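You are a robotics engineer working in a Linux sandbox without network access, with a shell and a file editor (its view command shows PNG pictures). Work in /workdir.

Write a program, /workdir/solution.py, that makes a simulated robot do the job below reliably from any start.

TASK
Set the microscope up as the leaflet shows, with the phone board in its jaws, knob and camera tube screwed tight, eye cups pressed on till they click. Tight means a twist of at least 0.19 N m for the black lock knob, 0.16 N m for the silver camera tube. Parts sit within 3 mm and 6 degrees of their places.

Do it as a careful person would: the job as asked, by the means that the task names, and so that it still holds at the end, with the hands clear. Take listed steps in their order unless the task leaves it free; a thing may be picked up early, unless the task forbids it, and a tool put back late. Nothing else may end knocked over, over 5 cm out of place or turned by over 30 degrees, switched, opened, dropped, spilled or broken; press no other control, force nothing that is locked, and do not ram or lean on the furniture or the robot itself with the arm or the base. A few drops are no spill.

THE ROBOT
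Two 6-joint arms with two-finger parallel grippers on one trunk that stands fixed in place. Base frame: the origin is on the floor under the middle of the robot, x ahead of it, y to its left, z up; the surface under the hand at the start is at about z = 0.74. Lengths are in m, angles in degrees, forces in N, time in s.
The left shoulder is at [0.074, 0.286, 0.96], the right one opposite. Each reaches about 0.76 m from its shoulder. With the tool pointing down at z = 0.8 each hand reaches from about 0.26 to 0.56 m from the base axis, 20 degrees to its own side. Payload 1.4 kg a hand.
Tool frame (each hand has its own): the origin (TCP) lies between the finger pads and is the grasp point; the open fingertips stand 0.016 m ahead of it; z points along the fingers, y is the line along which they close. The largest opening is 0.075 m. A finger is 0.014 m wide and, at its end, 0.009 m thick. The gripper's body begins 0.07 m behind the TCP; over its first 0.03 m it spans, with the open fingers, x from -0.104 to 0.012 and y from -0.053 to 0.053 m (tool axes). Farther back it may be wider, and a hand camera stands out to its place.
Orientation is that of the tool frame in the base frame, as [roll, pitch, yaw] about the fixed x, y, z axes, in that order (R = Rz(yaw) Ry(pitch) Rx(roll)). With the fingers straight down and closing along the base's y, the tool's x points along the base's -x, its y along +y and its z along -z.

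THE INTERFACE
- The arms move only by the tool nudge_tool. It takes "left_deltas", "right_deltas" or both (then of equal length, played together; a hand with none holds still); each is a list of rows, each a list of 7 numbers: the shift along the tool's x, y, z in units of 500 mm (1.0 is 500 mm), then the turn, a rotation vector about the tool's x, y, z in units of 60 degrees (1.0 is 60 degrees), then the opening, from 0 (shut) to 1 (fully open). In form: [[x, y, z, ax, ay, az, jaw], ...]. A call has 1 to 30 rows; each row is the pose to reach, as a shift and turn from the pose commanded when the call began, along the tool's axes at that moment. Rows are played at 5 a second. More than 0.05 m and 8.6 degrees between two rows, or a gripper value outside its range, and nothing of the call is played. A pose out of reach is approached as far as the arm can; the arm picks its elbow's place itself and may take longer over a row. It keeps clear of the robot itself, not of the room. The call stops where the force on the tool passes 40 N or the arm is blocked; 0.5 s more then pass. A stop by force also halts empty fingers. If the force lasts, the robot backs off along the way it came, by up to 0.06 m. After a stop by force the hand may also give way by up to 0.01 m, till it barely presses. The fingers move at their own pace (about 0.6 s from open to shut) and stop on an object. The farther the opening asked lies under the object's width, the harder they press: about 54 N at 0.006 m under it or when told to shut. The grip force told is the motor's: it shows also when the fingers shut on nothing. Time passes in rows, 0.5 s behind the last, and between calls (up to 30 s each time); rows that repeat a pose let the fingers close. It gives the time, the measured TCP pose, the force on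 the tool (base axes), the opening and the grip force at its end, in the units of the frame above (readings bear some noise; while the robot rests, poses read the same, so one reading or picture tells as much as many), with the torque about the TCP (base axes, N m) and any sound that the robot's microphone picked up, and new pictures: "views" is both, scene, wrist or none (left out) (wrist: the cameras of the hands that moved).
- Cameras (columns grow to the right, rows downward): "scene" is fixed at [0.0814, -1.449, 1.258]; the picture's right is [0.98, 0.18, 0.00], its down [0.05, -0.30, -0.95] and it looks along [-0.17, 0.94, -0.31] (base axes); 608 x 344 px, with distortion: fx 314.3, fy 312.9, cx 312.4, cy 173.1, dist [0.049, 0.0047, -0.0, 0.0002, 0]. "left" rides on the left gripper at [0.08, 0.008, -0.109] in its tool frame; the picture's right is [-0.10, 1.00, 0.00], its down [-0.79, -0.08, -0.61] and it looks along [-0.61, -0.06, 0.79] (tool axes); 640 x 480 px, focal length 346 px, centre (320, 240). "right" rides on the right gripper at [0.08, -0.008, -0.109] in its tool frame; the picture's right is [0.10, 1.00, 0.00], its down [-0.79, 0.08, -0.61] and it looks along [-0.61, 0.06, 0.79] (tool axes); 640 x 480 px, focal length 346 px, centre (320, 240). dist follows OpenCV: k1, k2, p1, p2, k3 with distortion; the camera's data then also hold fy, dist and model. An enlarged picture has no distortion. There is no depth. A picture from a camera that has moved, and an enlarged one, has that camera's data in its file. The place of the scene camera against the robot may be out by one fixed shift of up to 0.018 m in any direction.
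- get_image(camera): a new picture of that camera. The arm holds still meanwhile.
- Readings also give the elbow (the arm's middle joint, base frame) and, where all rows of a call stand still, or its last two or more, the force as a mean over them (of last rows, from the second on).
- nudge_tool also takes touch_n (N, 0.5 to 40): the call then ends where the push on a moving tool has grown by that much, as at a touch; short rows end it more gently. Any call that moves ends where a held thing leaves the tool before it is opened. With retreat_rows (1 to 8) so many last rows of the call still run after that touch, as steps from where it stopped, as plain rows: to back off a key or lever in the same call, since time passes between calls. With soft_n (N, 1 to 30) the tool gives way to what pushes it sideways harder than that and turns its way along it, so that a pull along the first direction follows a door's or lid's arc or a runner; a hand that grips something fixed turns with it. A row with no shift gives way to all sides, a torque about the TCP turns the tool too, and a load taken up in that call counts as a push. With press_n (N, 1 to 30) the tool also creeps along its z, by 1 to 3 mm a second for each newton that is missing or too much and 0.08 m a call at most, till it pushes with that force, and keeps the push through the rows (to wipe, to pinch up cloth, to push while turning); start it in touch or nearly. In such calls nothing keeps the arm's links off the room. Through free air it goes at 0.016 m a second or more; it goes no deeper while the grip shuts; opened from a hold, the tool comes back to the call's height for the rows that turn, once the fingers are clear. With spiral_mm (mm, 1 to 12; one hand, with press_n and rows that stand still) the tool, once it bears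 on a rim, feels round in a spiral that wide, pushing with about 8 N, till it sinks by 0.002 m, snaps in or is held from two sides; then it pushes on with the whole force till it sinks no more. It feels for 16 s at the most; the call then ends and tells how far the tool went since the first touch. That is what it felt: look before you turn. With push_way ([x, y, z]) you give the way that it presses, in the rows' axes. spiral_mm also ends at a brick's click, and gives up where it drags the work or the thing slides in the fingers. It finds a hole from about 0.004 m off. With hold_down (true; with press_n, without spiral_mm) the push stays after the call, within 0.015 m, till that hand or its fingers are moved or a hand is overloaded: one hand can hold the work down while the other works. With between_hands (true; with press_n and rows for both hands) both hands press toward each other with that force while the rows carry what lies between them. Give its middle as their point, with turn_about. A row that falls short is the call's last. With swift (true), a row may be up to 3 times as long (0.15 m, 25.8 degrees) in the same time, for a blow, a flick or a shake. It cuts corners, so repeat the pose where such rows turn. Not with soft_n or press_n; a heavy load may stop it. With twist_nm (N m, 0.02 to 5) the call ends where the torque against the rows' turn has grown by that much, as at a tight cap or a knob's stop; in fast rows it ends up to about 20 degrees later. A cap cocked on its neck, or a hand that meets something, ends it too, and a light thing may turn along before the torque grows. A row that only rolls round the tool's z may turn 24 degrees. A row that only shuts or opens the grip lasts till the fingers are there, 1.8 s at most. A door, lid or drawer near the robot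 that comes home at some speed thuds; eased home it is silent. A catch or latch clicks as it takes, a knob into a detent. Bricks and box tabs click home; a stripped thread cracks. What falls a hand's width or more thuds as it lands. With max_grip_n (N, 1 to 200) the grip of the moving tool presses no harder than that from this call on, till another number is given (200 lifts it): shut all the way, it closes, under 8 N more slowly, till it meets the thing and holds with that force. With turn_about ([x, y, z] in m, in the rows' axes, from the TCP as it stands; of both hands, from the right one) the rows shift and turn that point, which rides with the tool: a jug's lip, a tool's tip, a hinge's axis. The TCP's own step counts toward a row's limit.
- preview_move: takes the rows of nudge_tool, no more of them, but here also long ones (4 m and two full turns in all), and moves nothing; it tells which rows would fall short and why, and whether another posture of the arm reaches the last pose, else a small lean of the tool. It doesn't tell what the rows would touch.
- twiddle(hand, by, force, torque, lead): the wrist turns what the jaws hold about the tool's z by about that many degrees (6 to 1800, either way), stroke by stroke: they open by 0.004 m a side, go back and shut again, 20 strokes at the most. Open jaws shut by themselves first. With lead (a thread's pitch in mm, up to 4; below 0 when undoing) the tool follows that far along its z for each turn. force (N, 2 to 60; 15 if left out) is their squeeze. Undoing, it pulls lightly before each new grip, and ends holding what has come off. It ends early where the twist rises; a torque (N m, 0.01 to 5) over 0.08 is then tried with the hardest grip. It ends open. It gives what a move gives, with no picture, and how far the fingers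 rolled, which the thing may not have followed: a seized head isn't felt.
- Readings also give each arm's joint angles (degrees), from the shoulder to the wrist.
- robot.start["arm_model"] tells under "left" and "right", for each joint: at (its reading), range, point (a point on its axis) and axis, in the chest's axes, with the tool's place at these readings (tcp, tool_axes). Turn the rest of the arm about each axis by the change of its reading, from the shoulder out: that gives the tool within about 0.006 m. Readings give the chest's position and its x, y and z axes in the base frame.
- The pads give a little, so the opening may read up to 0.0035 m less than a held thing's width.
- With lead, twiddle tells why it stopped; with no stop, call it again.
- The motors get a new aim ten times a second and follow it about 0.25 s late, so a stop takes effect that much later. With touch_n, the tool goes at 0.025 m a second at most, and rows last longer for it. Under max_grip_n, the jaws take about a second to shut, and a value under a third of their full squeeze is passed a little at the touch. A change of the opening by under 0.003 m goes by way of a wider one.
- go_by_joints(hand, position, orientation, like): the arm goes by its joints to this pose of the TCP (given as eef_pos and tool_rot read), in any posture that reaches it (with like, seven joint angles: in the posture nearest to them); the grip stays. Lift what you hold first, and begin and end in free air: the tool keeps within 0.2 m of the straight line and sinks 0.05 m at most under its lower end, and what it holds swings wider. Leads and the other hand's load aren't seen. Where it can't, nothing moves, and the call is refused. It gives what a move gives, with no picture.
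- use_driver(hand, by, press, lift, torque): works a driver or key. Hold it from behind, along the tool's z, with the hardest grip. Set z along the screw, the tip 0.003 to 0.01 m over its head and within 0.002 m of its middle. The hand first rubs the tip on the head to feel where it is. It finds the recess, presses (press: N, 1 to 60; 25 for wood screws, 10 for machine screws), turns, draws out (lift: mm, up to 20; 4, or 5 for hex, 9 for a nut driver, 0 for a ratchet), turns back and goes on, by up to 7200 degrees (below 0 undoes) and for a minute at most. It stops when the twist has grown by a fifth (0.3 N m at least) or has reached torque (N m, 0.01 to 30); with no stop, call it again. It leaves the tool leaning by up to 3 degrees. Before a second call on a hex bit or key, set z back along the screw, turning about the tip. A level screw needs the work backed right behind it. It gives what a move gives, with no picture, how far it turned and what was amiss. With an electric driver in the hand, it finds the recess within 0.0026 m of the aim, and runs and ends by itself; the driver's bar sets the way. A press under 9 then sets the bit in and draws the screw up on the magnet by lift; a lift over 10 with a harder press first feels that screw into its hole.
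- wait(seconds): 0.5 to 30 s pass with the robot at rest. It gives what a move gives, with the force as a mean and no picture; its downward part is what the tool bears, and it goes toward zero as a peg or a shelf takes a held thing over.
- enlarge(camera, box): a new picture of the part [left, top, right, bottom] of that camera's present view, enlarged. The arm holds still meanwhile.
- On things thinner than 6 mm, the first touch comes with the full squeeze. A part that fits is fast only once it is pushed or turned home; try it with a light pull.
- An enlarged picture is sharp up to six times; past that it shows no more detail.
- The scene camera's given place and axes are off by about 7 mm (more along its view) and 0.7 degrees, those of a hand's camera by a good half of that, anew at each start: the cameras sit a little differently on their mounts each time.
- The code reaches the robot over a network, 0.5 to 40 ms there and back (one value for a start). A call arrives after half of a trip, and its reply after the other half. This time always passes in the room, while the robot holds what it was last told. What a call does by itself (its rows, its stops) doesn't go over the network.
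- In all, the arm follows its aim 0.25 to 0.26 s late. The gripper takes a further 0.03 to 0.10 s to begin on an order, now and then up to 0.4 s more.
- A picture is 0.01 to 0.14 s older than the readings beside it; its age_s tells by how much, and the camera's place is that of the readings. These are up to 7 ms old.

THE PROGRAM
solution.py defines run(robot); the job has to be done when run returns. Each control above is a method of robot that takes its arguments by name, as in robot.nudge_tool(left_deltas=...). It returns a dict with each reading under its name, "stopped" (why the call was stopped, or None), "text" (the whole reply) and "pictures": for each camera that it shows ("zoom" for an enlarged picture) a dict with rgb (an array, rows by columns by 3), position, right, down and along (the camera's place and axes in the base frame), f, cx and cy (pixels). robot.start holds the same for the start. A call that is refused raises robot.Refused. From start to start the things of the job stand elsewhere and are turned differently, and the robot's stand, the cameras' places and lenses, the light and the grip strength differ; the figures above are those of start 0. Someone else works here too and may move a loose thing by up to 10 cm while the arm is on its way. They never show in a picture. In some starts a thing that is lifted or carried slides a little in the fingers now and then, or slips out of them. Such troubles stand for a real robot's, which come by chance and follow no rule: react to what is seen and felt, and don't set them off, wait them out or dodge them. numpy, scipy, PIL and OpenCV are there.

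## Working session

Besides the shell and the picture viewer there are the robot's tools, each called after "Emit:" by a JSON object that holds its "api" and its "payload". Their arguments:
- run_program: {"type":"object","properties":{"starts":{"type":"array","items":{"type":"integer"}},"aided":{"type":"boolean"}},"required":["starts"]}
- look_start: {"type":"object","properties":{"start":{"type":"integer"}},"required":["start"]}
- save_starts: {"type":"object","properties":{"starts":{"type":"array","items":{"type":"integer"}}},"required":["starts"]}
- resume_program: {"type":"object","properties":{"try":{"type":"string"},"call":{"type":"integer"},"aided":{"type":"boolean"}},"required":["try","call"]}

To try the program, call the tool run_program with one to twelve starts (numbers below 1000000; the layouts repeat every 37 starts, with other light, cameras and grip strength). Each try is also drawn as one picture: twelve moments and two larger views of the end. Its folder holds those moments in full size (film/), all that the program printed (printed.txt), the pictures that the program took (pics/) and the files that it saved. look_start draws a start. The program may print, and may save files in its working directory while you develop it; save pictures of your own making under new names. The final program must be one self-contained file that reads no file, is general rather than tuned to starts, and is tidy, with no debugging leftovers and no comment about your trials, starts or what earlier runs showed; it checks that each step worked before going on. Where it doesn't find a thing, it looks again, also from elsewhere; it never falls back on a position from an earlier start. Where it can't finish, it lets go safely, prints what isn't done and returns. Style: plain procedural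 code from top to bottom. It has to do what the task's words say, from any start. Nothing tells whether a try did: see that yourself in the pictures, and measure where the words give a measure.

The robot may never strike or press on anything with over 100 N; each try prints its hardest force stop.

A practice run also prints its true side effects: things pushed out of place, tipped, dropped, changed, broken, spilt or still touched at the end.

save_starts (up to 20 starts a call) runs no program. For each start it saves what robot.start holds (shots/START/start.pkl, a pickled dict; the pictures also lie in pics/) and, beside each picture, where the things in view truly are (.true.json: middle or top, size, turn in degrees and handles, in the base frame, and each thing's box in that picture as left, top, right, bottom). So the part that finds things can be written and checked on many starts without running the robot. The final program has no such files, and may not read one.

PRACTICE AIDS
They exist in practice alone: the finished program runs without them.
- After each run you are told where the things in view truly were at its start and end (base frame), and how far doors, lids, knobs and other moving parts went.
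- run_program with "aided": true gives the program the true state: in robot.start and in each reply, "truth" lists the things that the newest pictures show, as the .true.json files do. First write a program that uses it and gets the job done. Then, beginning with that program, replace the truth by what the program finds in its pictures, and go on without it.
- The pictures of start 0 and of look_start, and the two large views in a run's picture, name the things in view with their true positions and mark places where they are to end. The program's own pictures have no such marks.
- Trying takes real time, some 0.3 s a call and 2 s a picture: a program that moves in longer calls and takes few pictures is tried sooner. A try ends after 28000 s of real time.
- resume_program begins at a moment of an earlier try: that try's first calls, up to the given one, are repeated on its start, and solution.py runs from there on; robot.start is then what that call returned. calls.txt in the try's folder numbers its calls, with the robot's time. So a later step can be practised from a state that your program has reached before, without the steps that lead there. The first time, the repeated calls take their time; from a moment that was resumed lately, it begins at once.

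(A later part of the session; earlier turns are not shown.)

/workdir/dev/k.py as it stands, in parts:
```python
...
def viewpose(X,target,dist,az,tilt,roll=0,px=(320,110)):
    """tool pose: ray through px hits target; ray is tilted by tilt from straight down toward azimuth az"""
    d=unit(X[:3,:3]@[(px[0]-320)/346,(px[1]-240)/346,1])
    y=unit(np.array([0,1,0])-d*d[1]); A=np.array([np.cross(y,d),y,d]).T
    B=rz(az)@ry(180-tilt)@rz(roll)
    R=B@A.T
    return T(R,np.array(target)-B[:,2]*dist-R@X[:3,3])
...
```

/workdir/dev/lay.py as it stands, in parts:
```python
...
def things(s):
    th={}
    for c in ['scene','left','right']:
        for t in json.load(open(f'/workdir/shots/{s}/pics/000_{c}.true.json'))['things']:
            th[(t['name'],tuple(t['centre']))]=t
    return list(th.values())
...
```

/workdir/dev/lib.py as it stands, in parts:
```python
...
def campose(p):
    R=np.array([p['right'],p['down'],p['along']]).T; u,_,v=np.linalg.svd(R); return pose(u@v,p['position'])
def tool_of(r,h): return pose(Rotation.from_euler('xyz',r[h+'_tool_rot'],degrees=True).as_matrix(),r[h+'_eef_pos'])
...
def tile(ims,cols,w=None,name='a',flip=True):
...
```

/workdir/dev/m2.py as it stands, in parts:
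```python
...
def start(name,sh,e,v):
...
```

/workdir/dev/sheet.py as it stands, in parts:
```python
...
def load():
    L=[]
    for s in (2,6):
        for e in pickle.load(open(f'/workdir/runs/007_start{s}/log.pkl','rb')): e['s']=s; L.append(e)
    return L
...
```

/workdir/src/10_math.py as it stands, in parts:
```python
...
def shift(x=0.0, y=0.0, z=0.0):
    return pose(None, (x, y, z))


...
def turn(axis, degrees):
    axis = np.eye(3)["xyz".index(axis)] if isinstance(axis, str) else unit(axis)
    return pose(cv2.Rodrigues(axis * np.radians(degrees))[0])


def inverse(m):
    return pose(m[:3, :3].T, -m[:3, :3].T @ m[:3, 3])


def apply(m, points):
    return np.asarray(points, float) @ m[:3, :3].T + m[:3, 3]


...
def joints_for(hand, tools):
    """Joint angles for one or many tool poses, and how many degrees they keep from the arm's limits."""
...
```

View /workdir/tmp/a.png

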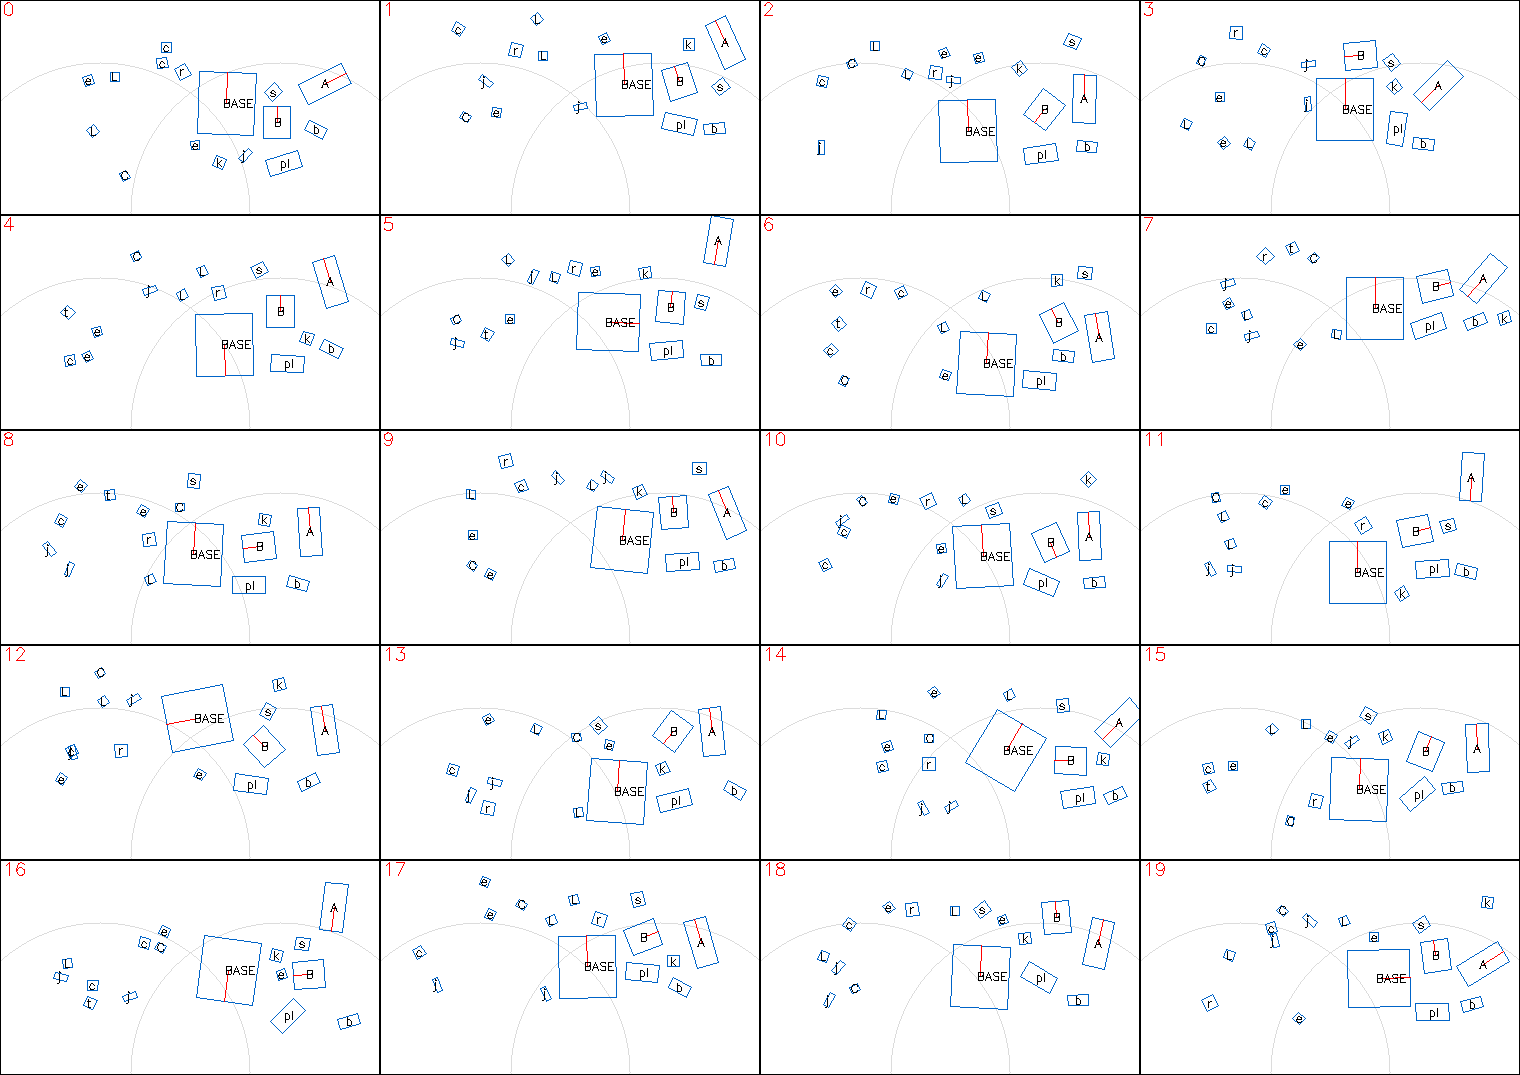

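View /workdir/tmp/leaf2.png

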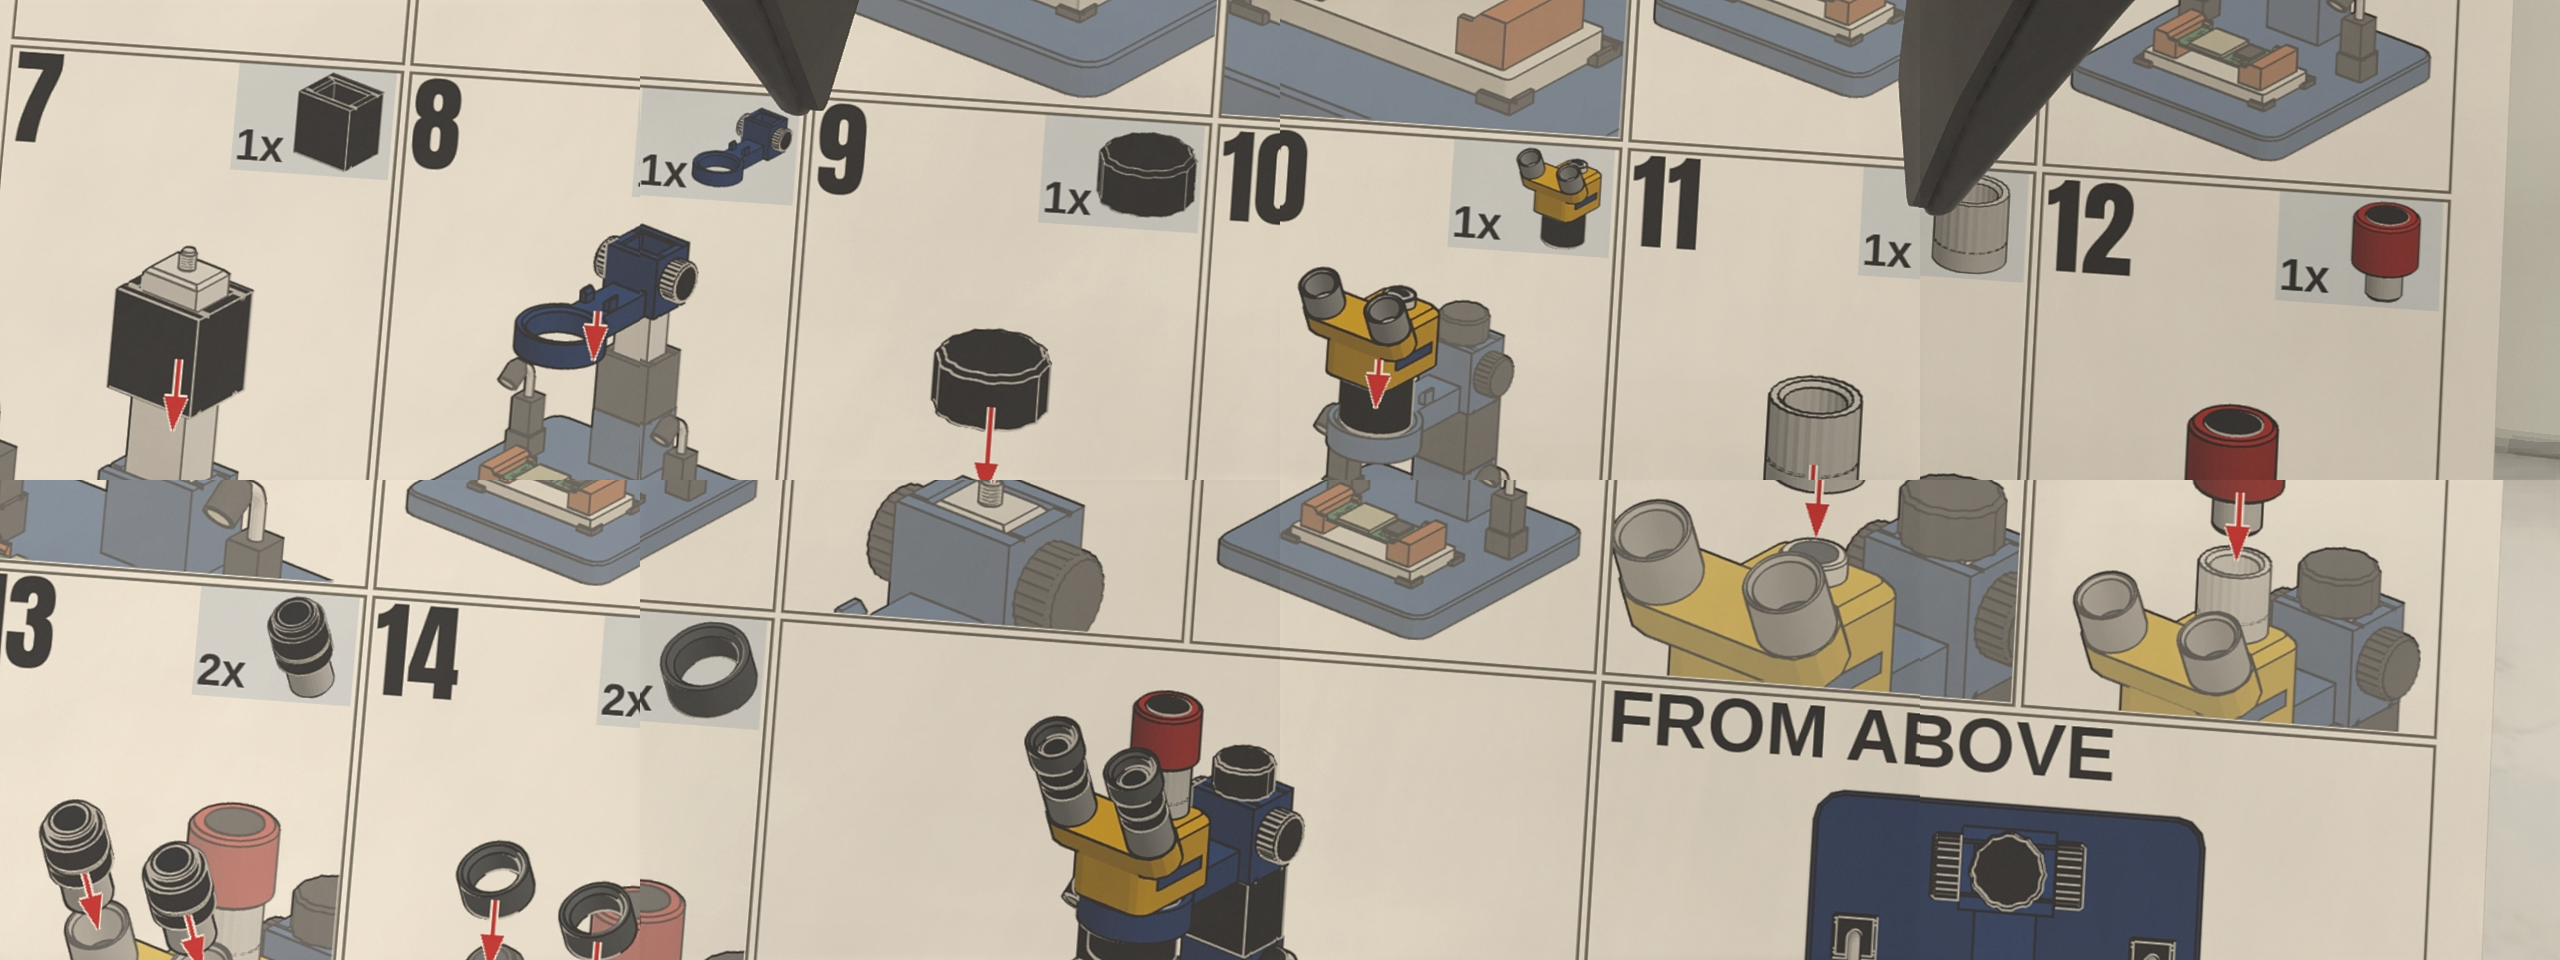

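```bash
cd /workdir; cat > tmp/t.py <<'E'
import sys; sys.path.insert(0,'/workdir/dev')
from lib import *
import k as K
st=pickle.load(open('shots/0/start.pkl','rb'))
X={h:inverse(tool_of(st,h))@campose(st['pictures'][h]) for h in HANDS}
h='right'
for y in (-.42,-.12):
  for x in (.25,.3,.35,.44,.55,.63):
    for dist in (.3,.35,.4,.45):
      ok=[]
      for tilt in range(-30,60,5):
        M=K.viewpose(X[h],(x,y,.74),dist,0,tilt,0,(320,105))
        if joints_for(h,M)[1]>4: ok.append((tilt,round(M[0,3],2),round(M[2,3],2)))
      print(y,x,dist,ok[:1],ok[-1:])
E
python tmp/t.py | sed 's/np.float64//g'
```

```text
-0.42 0.25 0.3 [(-5, (0.31), (0.91))] [(55, (0.13), (0.88))]
-0.42 0.25 0.35 [(5, (0.28), (0.97))] [(55, (0.09), (0.91))]
-0.42 0.25 0.4 [(20, (0.2), (1.01))] [(40, (0.11), (0.98))]
-0.42 0.25 0.45 [] []
-0.42 0.3 0.3 [(0, (0.35), (0.91))] [(55, (0.18), (0.88))]
-0.42 0.3 0.35 [(10, (0.31), (0.97))] [(55, (0.14), (0.91))]
-0.42 0.3 0.4 [(20, (0.25), (1.01))] [(55, (0.1), (0.94))]
-0.42 0.3 0.45 [] []
-0.42 0.35 0.3 [(5, (0.38), (0.92))] [(55, (0.23), (0.88))]
-0.42 0.35 0.35 [(10, (0.36), (0.97))] [(55, (0.19), (0.91))]
-0.42 0.35 0.4 [(20, (0.3), (1.01))] [(55, (0.15), (0.94))]
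-0.42 0.35 0.45 [(30, (0.23), (1.04))] [(50, (0.13), (0.98))]
-0.42 0.44 0.3 [(15, (0.44), (0.92))] [(55, (0.32), (0.88))]
-0.42 0.44 0.35 [(20, (0.41), (0.97))] [(55, (0.28), (0.91))]
-0.42 0.44 0.4 [(25, (0.37), (1.01))] [(55, (0.24), (0.94))]
-0.42 0.44 0.45 [(30, (0.32), (1.04))] [(55, (0.2), (0.96))]
-0.42 0.55 0.3 [(25, (0.52), (0.92))] [(55, (0.43), (0.88))]
-0.42 0.55 0.35 [(25, (0.5), (0.96))] [(55, (0.39), (0.91))]
-0.42 0.55 0.4 [(30, (0.45), (1.0))] [(55, (0.35), (0.94))]
-0.42 0.55 0.45 [(30, (0.43), (1.04))] [(55, (0.31), (0.96))]
-0.42 0.63 0.3 [(35, (0.57), (0.91))] [(55, (0.51), (0.88))]
-0.42 0.63 0.35 [(35, (0.54), (0.95))] [(55, (0.47), (0.91))]
-0.42 0.63 0.4 [(35, (0.51), (0.99))] [(55, (0.43), (0.94))]
-0.42 0.63 0.45 [(35, (0.48), (1.03))] [(55, (0.39), (0.96))]
-0.12 0.25 0.3 [(-5, (0.31), (0.91))] [(55, (0.13), (0.88))]
-0.12 0.25 0.35 [(5, (0.28), (0.97))] [(55, (0.09), (0.91))]
-0.12 0.25 0.4 [(20, (0.2), (1.01))] [(50, (0.07), (0.95))]
-0.12 0.25 0.45 [] []
-0.12 0.3 0.3 [(5, (0.33), (0.92))] [(55, (0.18), (0.88))]
-0.12 0.3 0.35 [(10, (0.31), (0.97))] [(55, (0.14), (0.91))]
-0.12 0.3 0.4 [(20, (0.25), (1.01))] [(55, (0.1), (0.94))]
-0.12 0.3 0.45 [(40, (0.13), (1.02))] [(40, (0.13), (1.02))]
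-0.12 0.35 0.3 [(10, (0.37), (0.92))] [(55, (0.23), (0.88))]
-0.12 0.35 0.35 [(15, (0.34), (0.97))] [(55, (0.19), (0.91))]
-0.12 0.35 0.4 [(20, (0.3), (1.01))] [(55, (0.15), (0.94))]
-0.12 0.35 0.45 [(30, (0.23), (1.04))] [(55, (0.11), (0.96))]
-0.12 0.44 0.3 [(15, (0.44), (0.92))] [(55, (0.32), (0.88))]
-0.12 0.44 0.35 [(20, (0.41), (0.97))] [(55, (0.28), (0.91))]
-0.12 0.44 0.4 [(25, (0.37), (1.01))] [(55, (0.24), (0.94))]
-0.12 0.44 0.45 [(30, (0.32), (1.04))] [(55, (0.2), (0.96))]
-0.12 0.55 0.3 [(30, (0.5), (0.91))] [(55, (0.43), (0.88))]
-0.12 0.55 0.35 [(30, (0.48), (0.96))] [(55, (0.39), (0.91))]
-0.12 0.55 0.4 [(30, (0.45), (1.0))] [(55, (0.35), (0.94))]
-0.12 0.55 0.45 [(35, (0.4), (1.03))] [(55, (0.31), (0.96))]
-0.12 0.63 0.3 [(40, (0.55), (0.9))] [(55, (0.51), (0.88))]
-0.12 0.63 0.35 [(40, (0.52), (0.94))] [(55, (0.47), (0.91))]
-0.12 0.63 0.4 [(40, (0.49), (0.98))] [(55, (0.43), (0.94))]
-0.12 0.63 0.45 [(40, (0.46), (1.02))] [(55, (0.39), (0.96))]
```

```bash
cd /workdir; cat > dev/survey0.py <<'E'
import sys; sys.path.insert(0,'/workdir/dev')
from lib import *
import k as K
def plan(X,h,x,y):
    best=None
    for dist in (.42,.38,.35,.32):
        for tilt in range(0,60,3):
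            M=K.viewpose(X[h],(x,y,.74),dist,0,tilt,0,(320,115))
            if joints_for(h,M)[1]>3 and M[0,3]>.2 and M[2,3]>.95: return M
def run(robot):
    import traceback
    try: main(robot)
    except Exception: print(traceback.format_exc()[-400:])
def main(robot):
    st=robot.start; log=[]
    X={h:inverse(tool_of(st,h))@campose(st['pictures'][h]) for h in HANDS}
    b=np.array(st['truth'][0]['centre']); b[2]=.76
    def go(h,M):
        K.go(robot,h,M)
    def snap(h,tag,M,o=1.):
        r=robot.nudge_tool(**{h+'_deltas':[[0,0,0,0,0,0,o]]*2},views='wrist')
        log.append(dict(h=h,tag=tag,M=M,tool=tool_of(r,h),p=r['pictures'][h],w=r[h+'_width'],truth=r['truth'],other=tool_of(r,'left' if h=='right' else 'right')))
        pickle.dump((log,X,st['truth']),open('log.pkl','wb'))
    park={h:shift(.2,.55*SIDE[h],1.1)@turn('z',50*SIDE[h])@turn('y',150) for h in HANDS}
    go('left',park['left'])
    for h in ['right','left']:
        for y,xs in (((-.42,(.25,.44,.62)),(-.12,(.62,.44,.25))) if h=='right' else ((.36,(.25,.44,.62)),(.06,(.62,.44,.25)))):
            for x in xs:
                M=plan(X,h,x,y)
                try: go(h,M); snap(h,'survey',M)
                except robot.Refused: print('refused',h,x,y)
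        az0=np.degrees(np.arctan2(b[1]-.3*SIDE[h],b[0]-.06))
        for daz,t0,roll in ((0,0,-80),(0,0,80),(45,35,0),(-45,35,0),(0,45,0)):
            for tilt in range(t0,70,3):
                M=K.viewpose(X[h],b,.33,az0+daz,tilt,roll,(320,115))
                if joints_for(h,M)[1]>4 and M[2,3]>.95: break
            else: continue
            try: go(h,M); snap(h,'cal',M)
            except robot.Refused: pass
        go(h,park[h])
    if abs(b[0]-.329)<.002:
        for h in HANDS:
            M=shift(.3,.45*SIDE[h],1.15)@turn('z',30*SIDE[h])@turn('y',115); go(h,M)
            for o in (0,.3,.6,1):
                robot.nudge_tool(**{h+'_deltas':[[0,0,0,0,0,0,o]]*3}); snap(h,'fing',M,o)
                log[-1]['z']=robot.enlarge(camera=h,box=[200,170,440,350])['pictures']['zoom']
        for R in (turn('z',-20)@turn('y',130),turn('z',-20)@turn('y',130)@turn('z',90),turn('z',-20)@turn('y',130)@turn('z',-90),turn('z',-80)@turn('y',100),turn('z',-20)@turn('y',130)@turn('z',45),turn('z',-20)@turn('y',130)@turn('z',-45)):
            Ml=shift(.42,.13,1.0)@R
            if joints_for('left',Ml)[1]<0: continue
            c=apply(Ml,[-.02,0,-.07])
            for tilt in range(85,40,-5):
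                M=K.viewpose(X['right'],c,.38,70,tilt,0,(320,125))
                if joints_for('right',M)[1]>2: break
            else: continue
            try: go('left',Ml); go('right',M); snap('right','side',M)
            except robot.Refused: print('side refused')
E
cat > tmp/t.py <<'E'
import sys; sys.path.insert(0,'/workdir/dev')
from lib import *
import survey0, os, lay
os.chdir('/workdir/tmp')
class R:
    Refused=KeyError
    def __init__(s,n): s.start=pickle.load(open(f'/workdir/shots/{n}/start.pkl','rb')); s.start['truth']=lay.things(n); s.n=0
    def go_by_joints(s,**k): s.n+=1
    def nudge_tool(s,**k): return s.start
    def enlarge(s,**k): return {'pictures':{'zoom':0}}
for n in (0,2,5,12,14):
    r=R(n); survey0.run(r); print(n,r.n,r.start['truth'][0]['centre'])
E
python tmp/t.py; cp dev/survey0.py solution.py
```

```text
0 21 [0.422, -0.122, 0.773]
2 33 [0.329, -0.06, 0.773]
5 22 [0.409, -0.129, 0.773]
12 20 [0.521, -0.024, 0.773]
14 19 [0.415, -0.187, 0.773]
```

Emit:
{"api": "run_program", "payload": {"starts": [2,0,5,14], "aided": true}}

```text
start 2: the program ran to its end; ended at 82 s after 80 calls; force stops 0; side effects: none; picture: runs/012_start2/film.png
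truly, at the start (base frame, m): microscope base middle [0.329, -0.06, 0.773], turned -89.0 degrees; white stage plate middle [0.253, -0.302, 0.745], turned -82.0 degrees; brown board jaw middle [0.275, 0.428, 0.753], turned -88.0 degrees; spot lamp middle [0.517, 0.141, 0.749], turned 64.0 degrees; brown board jaw middle [0.5, -0.012, 0.753], turned 176.0 degrees; spot lamp middle [0.613, 0.25, 0.749], turned -90.0 degrees; green phone board middle [0.278, -0.457, 0.754], turned -95.0 degrees; square column middle [0.554, 0.327, 0.817], turned -69.0 degrees; black spacer sleeve middle [0.628, -0.408, 0.764], turned 68.0 degrees; blue focus arm middle [0.437, -0.448, 0.765], turned -91.0 degrees; binocular body middle [0.401, -0.315, 0.802], turned 53.0 degrees; eyepiece middle [0.59, 0.019, 0.766], turned 22.0 degrees; eyepiece middle [0.574, -0.096, 0.766], turned 102.0 degrees; red eyepiece camera middle [0.524, 0.048, 0.768], turned -7.0 degrees; black lock knob middle [0.539, -0.233, 0.749], turned 39.0 degrees; rubber eye cup middle [0.495, 0.425, 0.747], turned -98.0 degrees
truly, at the end (base frame, m): microscope base middle [0.329, -0.06, 0.773], turned -89.0 degrees; white stage plate middle [0.253, -0.302, 0.745], turned -82.0 degrees; brown board jaw middle [0.275, 0.428, 0.753], turned -88.0 degrees; spot lamp middle [0.517, 0.141, 0.749], turned 64.0 degrees; brown board jaw middle [0.5, -0.012, 0.753], turned 176.0 degrees; spot lamp middle [0.613, 0.25, 0.749], turned -90.0 degrees; green phone board middle [0.278, -0.457, 0.754], turned -95.0 degrees; square column middle [0.554, 0.327, 0.817], turned -69.0 degrees; black spacer sleeve middle [0.628, -0.408, 0.764], turned 68.0 degrees; blue focus arm middle [0.437, -0.448, 0.765], turned -91.0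 degrees; binocular body middle [0.401, -0.315, 0.802], turned 53.0 degrees; eyepiece middle [0.59, 0.019, 0.766], turned 22.0 degrees; eyepiece middle [0.574, -0.096, 0.766], turned 102.0 degrees; red eyepiece camera middle [0.524, 0.048, 0.768], turned -7.0 degrees; black lock knob middle [0.539, -0.233, 0.749], turned 39.0 degrees; rubber eye cup middle [0.495, 0.425, 0.747], turned -98.0 degrees

start 0: the program ran to its end; ended at 45 s after 39 calls; force stops 0; side effects: none; picture: runs/012_start0/film.png
truly, at the start (base frame, m): microscope base middle [0.422, -0.122, 0.773], turned -92.0 degrees; white stage plate middle [0.222, -0.313, 0.745], turned -73.0 degrees; spot lamp middle [0.511, 0.251, 0.749], turned -88.0 degrees; brown board jaw middle [0.248, -0.186, 0.753], turned 45.0 degrees; spot lamp middle [0.33, 0.323, 0.749], turned 129.0 degrees; green phone board middle [0.334, -0.42, 0.754], turned -118.0 degrees; square column middle [0.181, 0.217, 0.817], turned -151.0 degrees; black spacer sleeve middle [0.46, -0.279, 0.764], turned -47.0 degrees; blue focus arm middle [0.487, -0.45, 0.765], turned -154.0 degrees; binocular body middle [0.359, -0.29, 0.802], turned -90.0 degrees; eyepiece middle [0.498, 0.338, 0.766], turned -73.0 degrees; eyepiece middle [0.283, -0.017, 0.766], turned -175.0 degrees; red eyepiece camera middle [0.527, 0.024, 0.768], turned 121.0 degrees; black lock knob middle [0.225, -0.098, 0.749], turned 159.0 degrees; rubber eye cup middle [0.608, 0.078, 0.747], turned 1.0 degrees; rubber eye cup middle [0.556, 0.092, 0.747], turned 7.0 degrees
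truly, at the end (base frame, m): microscope base middle [0.422, -0.122, 0.773], turned -92.0 degrees; white stage plate middle [0.222, -0.313, 0.745], turned -73.0 degrees; brown board jaw middle [0.28, 0.381, 0.753], turned -1.0 degrees; spot lamp middle [0.511, 0.251, 0.749], turned -88.0 degrees; brown board jaw middle [0.248, -0.186, 0.753], turned 45.0 degrees; spot lamp middle [0.33, 0.323, 0.749], turned 129.0 degrees; green phone board middle [0.334, -0.42, 0.754], turned -118.0 degrees; square column middle [0.181, 0.217, 0.817], turned -151.0 degrees; black spacer sleeve middle [0.46, -0.279, 0.764], turned -47.0 degrees; blue focus arm middle [0.487, -0.45, 0.765], turned -154.0 degrees; binocular body middle [0.359, -0.29, 0.802], turned -90.0 degrees; eyepiece middle [0.498, 0.338, 0.766], turned -73.0 degrees; eyepiece middle [0.283, -0.017, 0.766], turned -175.0 degrees; red eyepiece camera middle [0.527, 0.024, 0.768], turned 121.0 degrees; black lock knob middle [0.225, -0.098, 0.749], turned 159.0 degrees; rubber eye cup middle [0.608, 0.078, 0.747], turned 1.0 degrees

start 5: the program ran to its end; ended at 46 s after 41 calls; force stops 0; side effects: none; picture: runs/012_start5/film.png
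truly, at the start (base frame, m): microscope base middle [0.409, -0.129, 0.773], turned 178.0 degrees; white stage plate middle [0.315, -0.322, 0.745], turned -84.0 degrees; brown board jaw middle [0.341, 0.375, 0.753], turned -12.0 degrees; spot lamp middle [0.617, 0.206, 0.749], turned -136.0 degrees; brown board jaw middle [0.561, 0.122, 0.75], turned -117.0 degrees; spot lamp middle [0.558, 0.051, 0.749], turned 72.0 degrees; green phone board middle [0.283, -0.471, 0.754], turned -89.0 degrees; square column middle [0.418, 0.379, 0.817], turned -64.0 degrees; black spacer sleeve middle [0.475, -0.439, 0.764], turned -13.0 degrees; blue focus arm middle [0.68, -0.495, 0.765], turned 80.0 degrees; binocular body middle [0.459, -0.336, 0.802], turned -95.0 degrees; eyepiece middle [0.42, 0.2, 0.771], turned -90.0 degrees; eyepiece middle [0.579, -0.085, 0.766], turned 5.0 degrees; red eyepiece camera middle [0.589, -0.016, 0.768], turned 165.0 degrees; black lock knob middle [0.573, -0.251, 0.749], turned 98.0 degrees; silver camera tube middle [0.368, 0.276, 0.757], turned 149.0 degrees
truly, at the end (base frame, m): microscope base middle [0.409, -0.129, 0.773], turned 178.0 degrees; white stage plate middle [0.315, -0.322, 0.745], turned -84.0 degrees; spot lamp middle [0.617, 0.206, 0.749], turned -136.0 degrees; brown board jaw middle [0.561, 0.122, 0.75], turned -117.0 degrees; spot lamp middle [0.558, 0.051, 0.749], turned 72.0 degrees; green phone board middle [0.283, -0.471, 0.754], turned -89.0 degrees; square column middle [0.418, 0.379, 0.817], turned -64.0 degrees; black spacer sleeve middle [0.475, -0.439, 0.764], turned -13.0 degrees; blue focus arm middle [0.68, -0.495, 0.765], turned 80.0 degrees; binocular body middle [0.459, -0.336, 0.802], turned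 -95.0 degrees; eyepiece middle [0.42, 0.2, 0.771], turned -90.0 degrees; eyepiece middle [0.579, -0.085, 0.766], turned 5.0 degrees; red eyepiece camera middle [0.589, -0.016, 0.768], turned 165.0 degrees; black lock knob middle [0.573, -0.251, 0.749], turned 98.0 degrees; silver camera tube middle [0.368, 0.276, 0.757], turned 149.0 degrees; board stand middle [0.283, -0.471, 0.746], turned -89.0 degrees

start 14: the program ran to its end; ended at 40 s after 35 calls; force stops 0; side effects: none; picture: runs/012_start14/film.png
truly, at the start (base frame, m): microscope base middle [0.415, -0.187, 0.773], turned -121.0 degrees; white stage plate middle [0.258, -0.428, 0.745], turned -82.0 degrees; brown board jaw middle [0.223, 0.089, 0.75], turned -60.0 degrees; spot lamp middle [0.534, 0.229, 0.749], turned 177.0 degrees; brown board jaw middle [0.228, -0.005, 0.75], turned -149.0 degrees; spot lamp middle [0.6, -0.198, 0.749], turned -150.0 degrees; green phone board middle [0.265, -0.552, 0.754], turned -66.0 degrees; square column middle [0.455, 0.07, 0.822], turned -90.0 degrees; black spacer sleeve middle [0.565, -0.376, 0.764], turned 5.0 degrees; blue focus arm middle [0.508, -0.566, 0.765], turned 44.0 degrees; binocular body middle [0.381, -0.402, 0.802], turned -2.0 degrees; eyepiece middle [0.429, 0.209, 0.766], turned 109.0 degrees; eyepiece middle [0.608, 0.053, 0.766], turned 37.0 degrees; red eyepiece camera middle [0.37, 0.07, 0.773], turned -90.0 degrees; black lock knob middle [0.386, -0.511, 0.749], turned -98.0 degrees; rubber eye cup middle [0.361, 0.225, 0.747], turned -170.0 degrees
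truly, at the end (base frame, m): microscope base middle [0.415, -0.187, 0.773], turned -121.0 degrees; white stage plate middle [0.258, -0.428, 0.745], turned -82.0 degrees; brown board jaw middle [0.223, 0.089, 0.75], turned -60.0 degrees; spot lamp middle [0.534, 0.229, 0.749], turned 177.0 degrees; brown board jaw middle [0.228, -0.005, 0.75], turned -149.0 degrees; spot lamp middle [0.6, -0.198, 0.749], turned -150.0 degrees; green phone board middle [0.265, -0.552, 0.754], turned -66.0 degrees; square column middle [0.455, 0.07, 0.822], turned -90.0 degrees; black spacer sleeve middle [0.565, -0.376, 0.764], turned 5.0 degrees; blue focus arm middle [0.508, -0.566, 0.765], turned 44.0 degrees; binocular body middle [0.381, -0.402, 0.802], turned -2.0 degrees; eyepiece middle [0.429, 0.209, 0.766], turned 109.0 degrees; eyepiece middle [0.608, 0.053, 0.766], turned 37.0 degrees; red eyepiece camera middle [0.37, 0.07, 0.773], turned -90.0 degrees; black lock knob middle [0.386, -0.511, 0.749], turned -98.0 degrees; rubber eye cup middle [0.361, 0.225, 0.747], turned -170.0 degrees
```

```bash
cd /workdir; cat > tmp/t.py <<'E'
import sys; sys.path.insert(0,'/workdir/dev')
from lib import *
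log,X,tr=pickle.load(open('runs/012_start2/log.pkl','rb'))
g=lambda e:(255*(e['rgb']/255.)**.7).astype(np.uint8)[:,:,::-1]
tile([(f"{i} {e['h']} {e['tag']}",g(e['p'])) for i,e in enumerate(log) if e['tag'] in('survey',)],3,560)
tile([(f"{i} {e['h']} {e['tag']}",g(e['p'])) for i,e in enumerate(log) if e['tag'] in('side',)]+[(f"{i} {e['w']}",g(e['p'])) for i,e in enumerate(log) if e['tag'] in('fing',) and e['h']=='right'],3,640,'b')
E
python tmp/t.py
```

```text
(no output)
```

View /workdir/tmp/a.png

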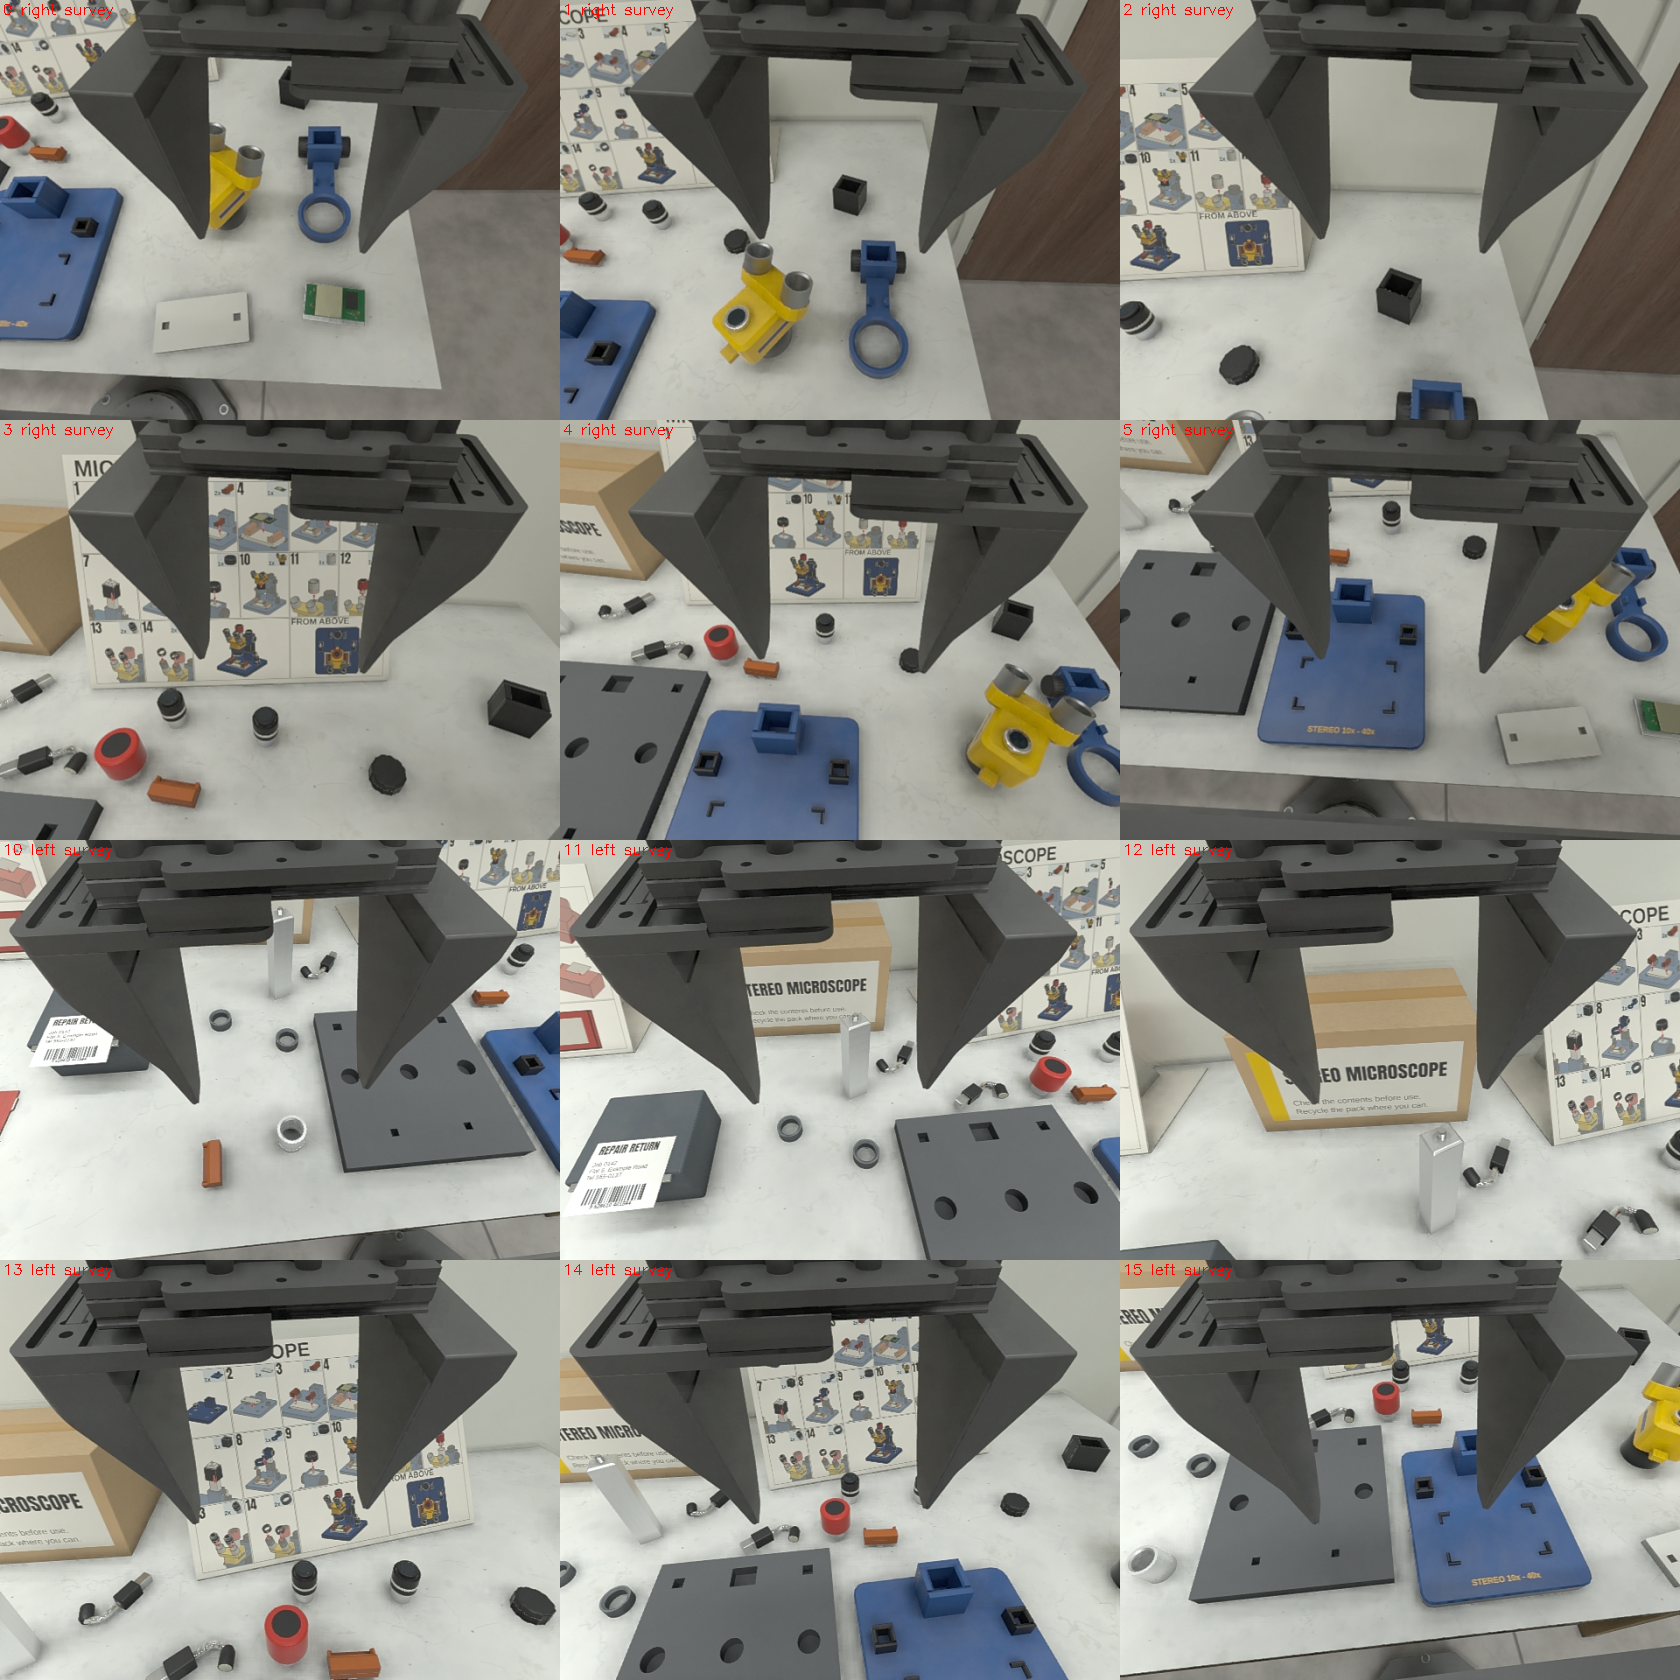

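View /workdir/tmp/b.png

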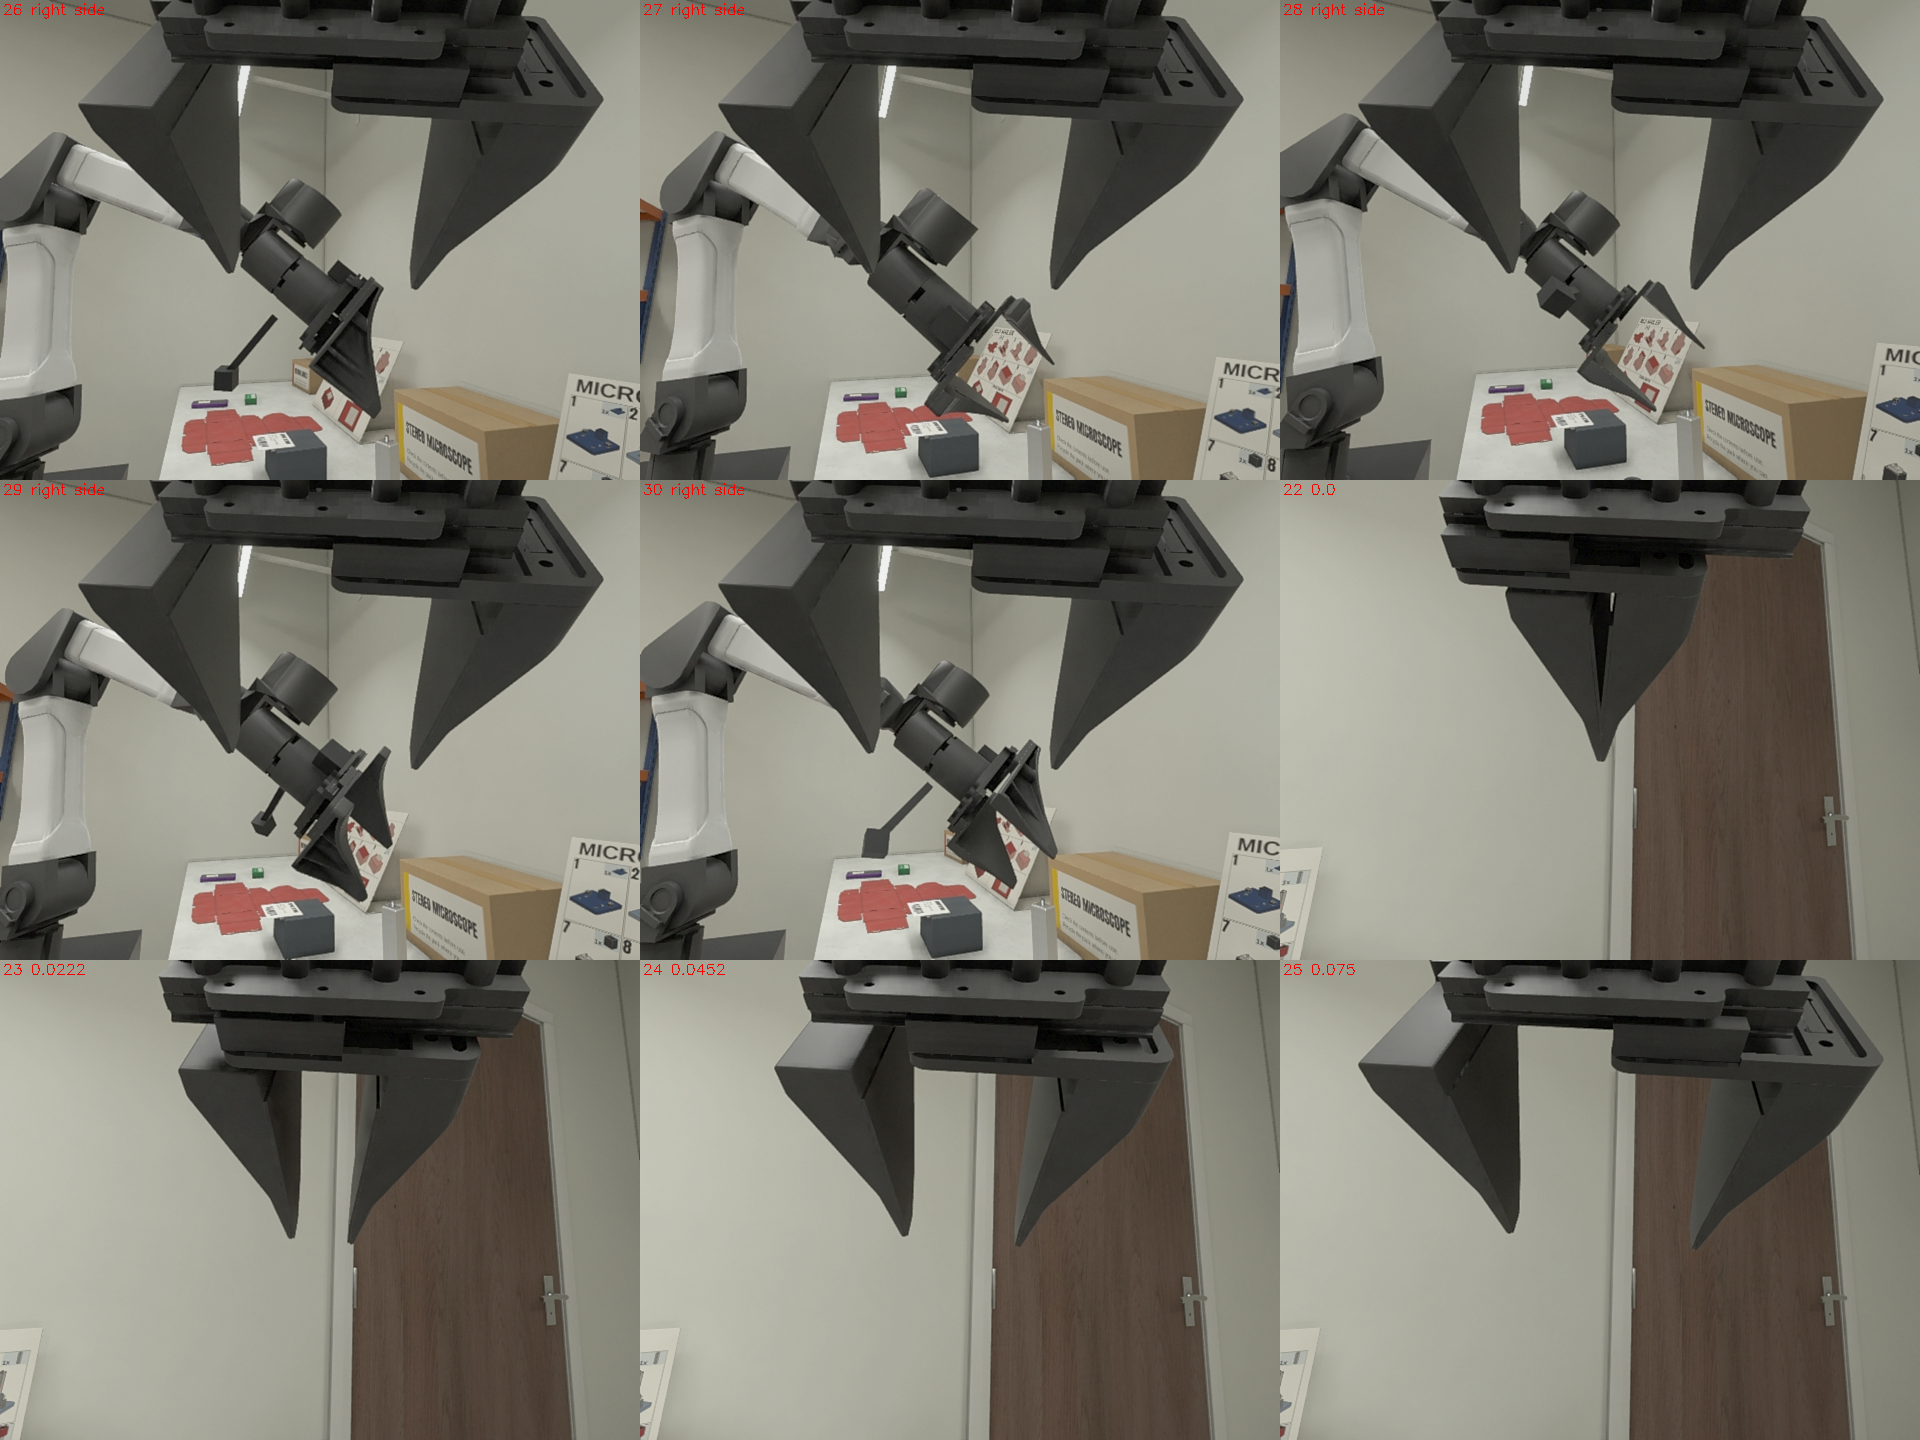

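```bash
cd /workdir; cat > tmp/t.py <<'E'
import sys; sys.path.insert(0,'/workdir/dev')
from lib import *
log,X,tr=pickle.load(open('runs/012_start2/log.pkl','rb'))
def g(e,gam=.45): return (255*(e['rgb']/255.)**gam).astype(np.uint8)[:,:,::-1]
def crop(im,x0,y0,x1,y1,k,step=20):
    c=cv2.resize(im[y0:y1,x0:x1],None,fx=k,fy=k,interpolation=cv2.INTER_CUBIC)
    for x in range(-(-x0//step)*step,x1,step): cv2.putText(c,str(x),(int((x-x0+.5)*k),10),0,.35,(0,0,255),1); cv2.line(c,(int((x-x0+.5)*k),0),(int((x-x0+.5)*k),18),(0,0,255),1)
    for y in range(-(-y0//step)*step,y1,step): cv2.putText(c,str(y),(0,int((y-y0+.5)*k)),0,.35,(0,0,255),1); cv2.line(c,(0,int((y-y0+.5)*k)),(28,int((y-y0+.5)*k)),(0,0,255),1)
    return c
a=crop(g(log[25]['p']),20,180,580,480,2.5)
b=[crop(g(log[i]['p'])[::-1,::-1],270,260,420,430,3.11)[:528,:466] for i in (26,27,30)]
b=np.hstack(b); a=a[:,:b.shape[1]]
cv2.imwrite('tmp/a.png',np.vstack([a,b]))
print(X['right'])
E
python tmp/t.py
```

```text
[[ 0.0977 -0.7871 -0.6091  0.0804]
 [ 0.9952  0.077   0.0601 -0.0081]
 [-0.0004 -0.612   0.7908 -0.1082]
 [ 0.      0.      0.      1.    ]]
```

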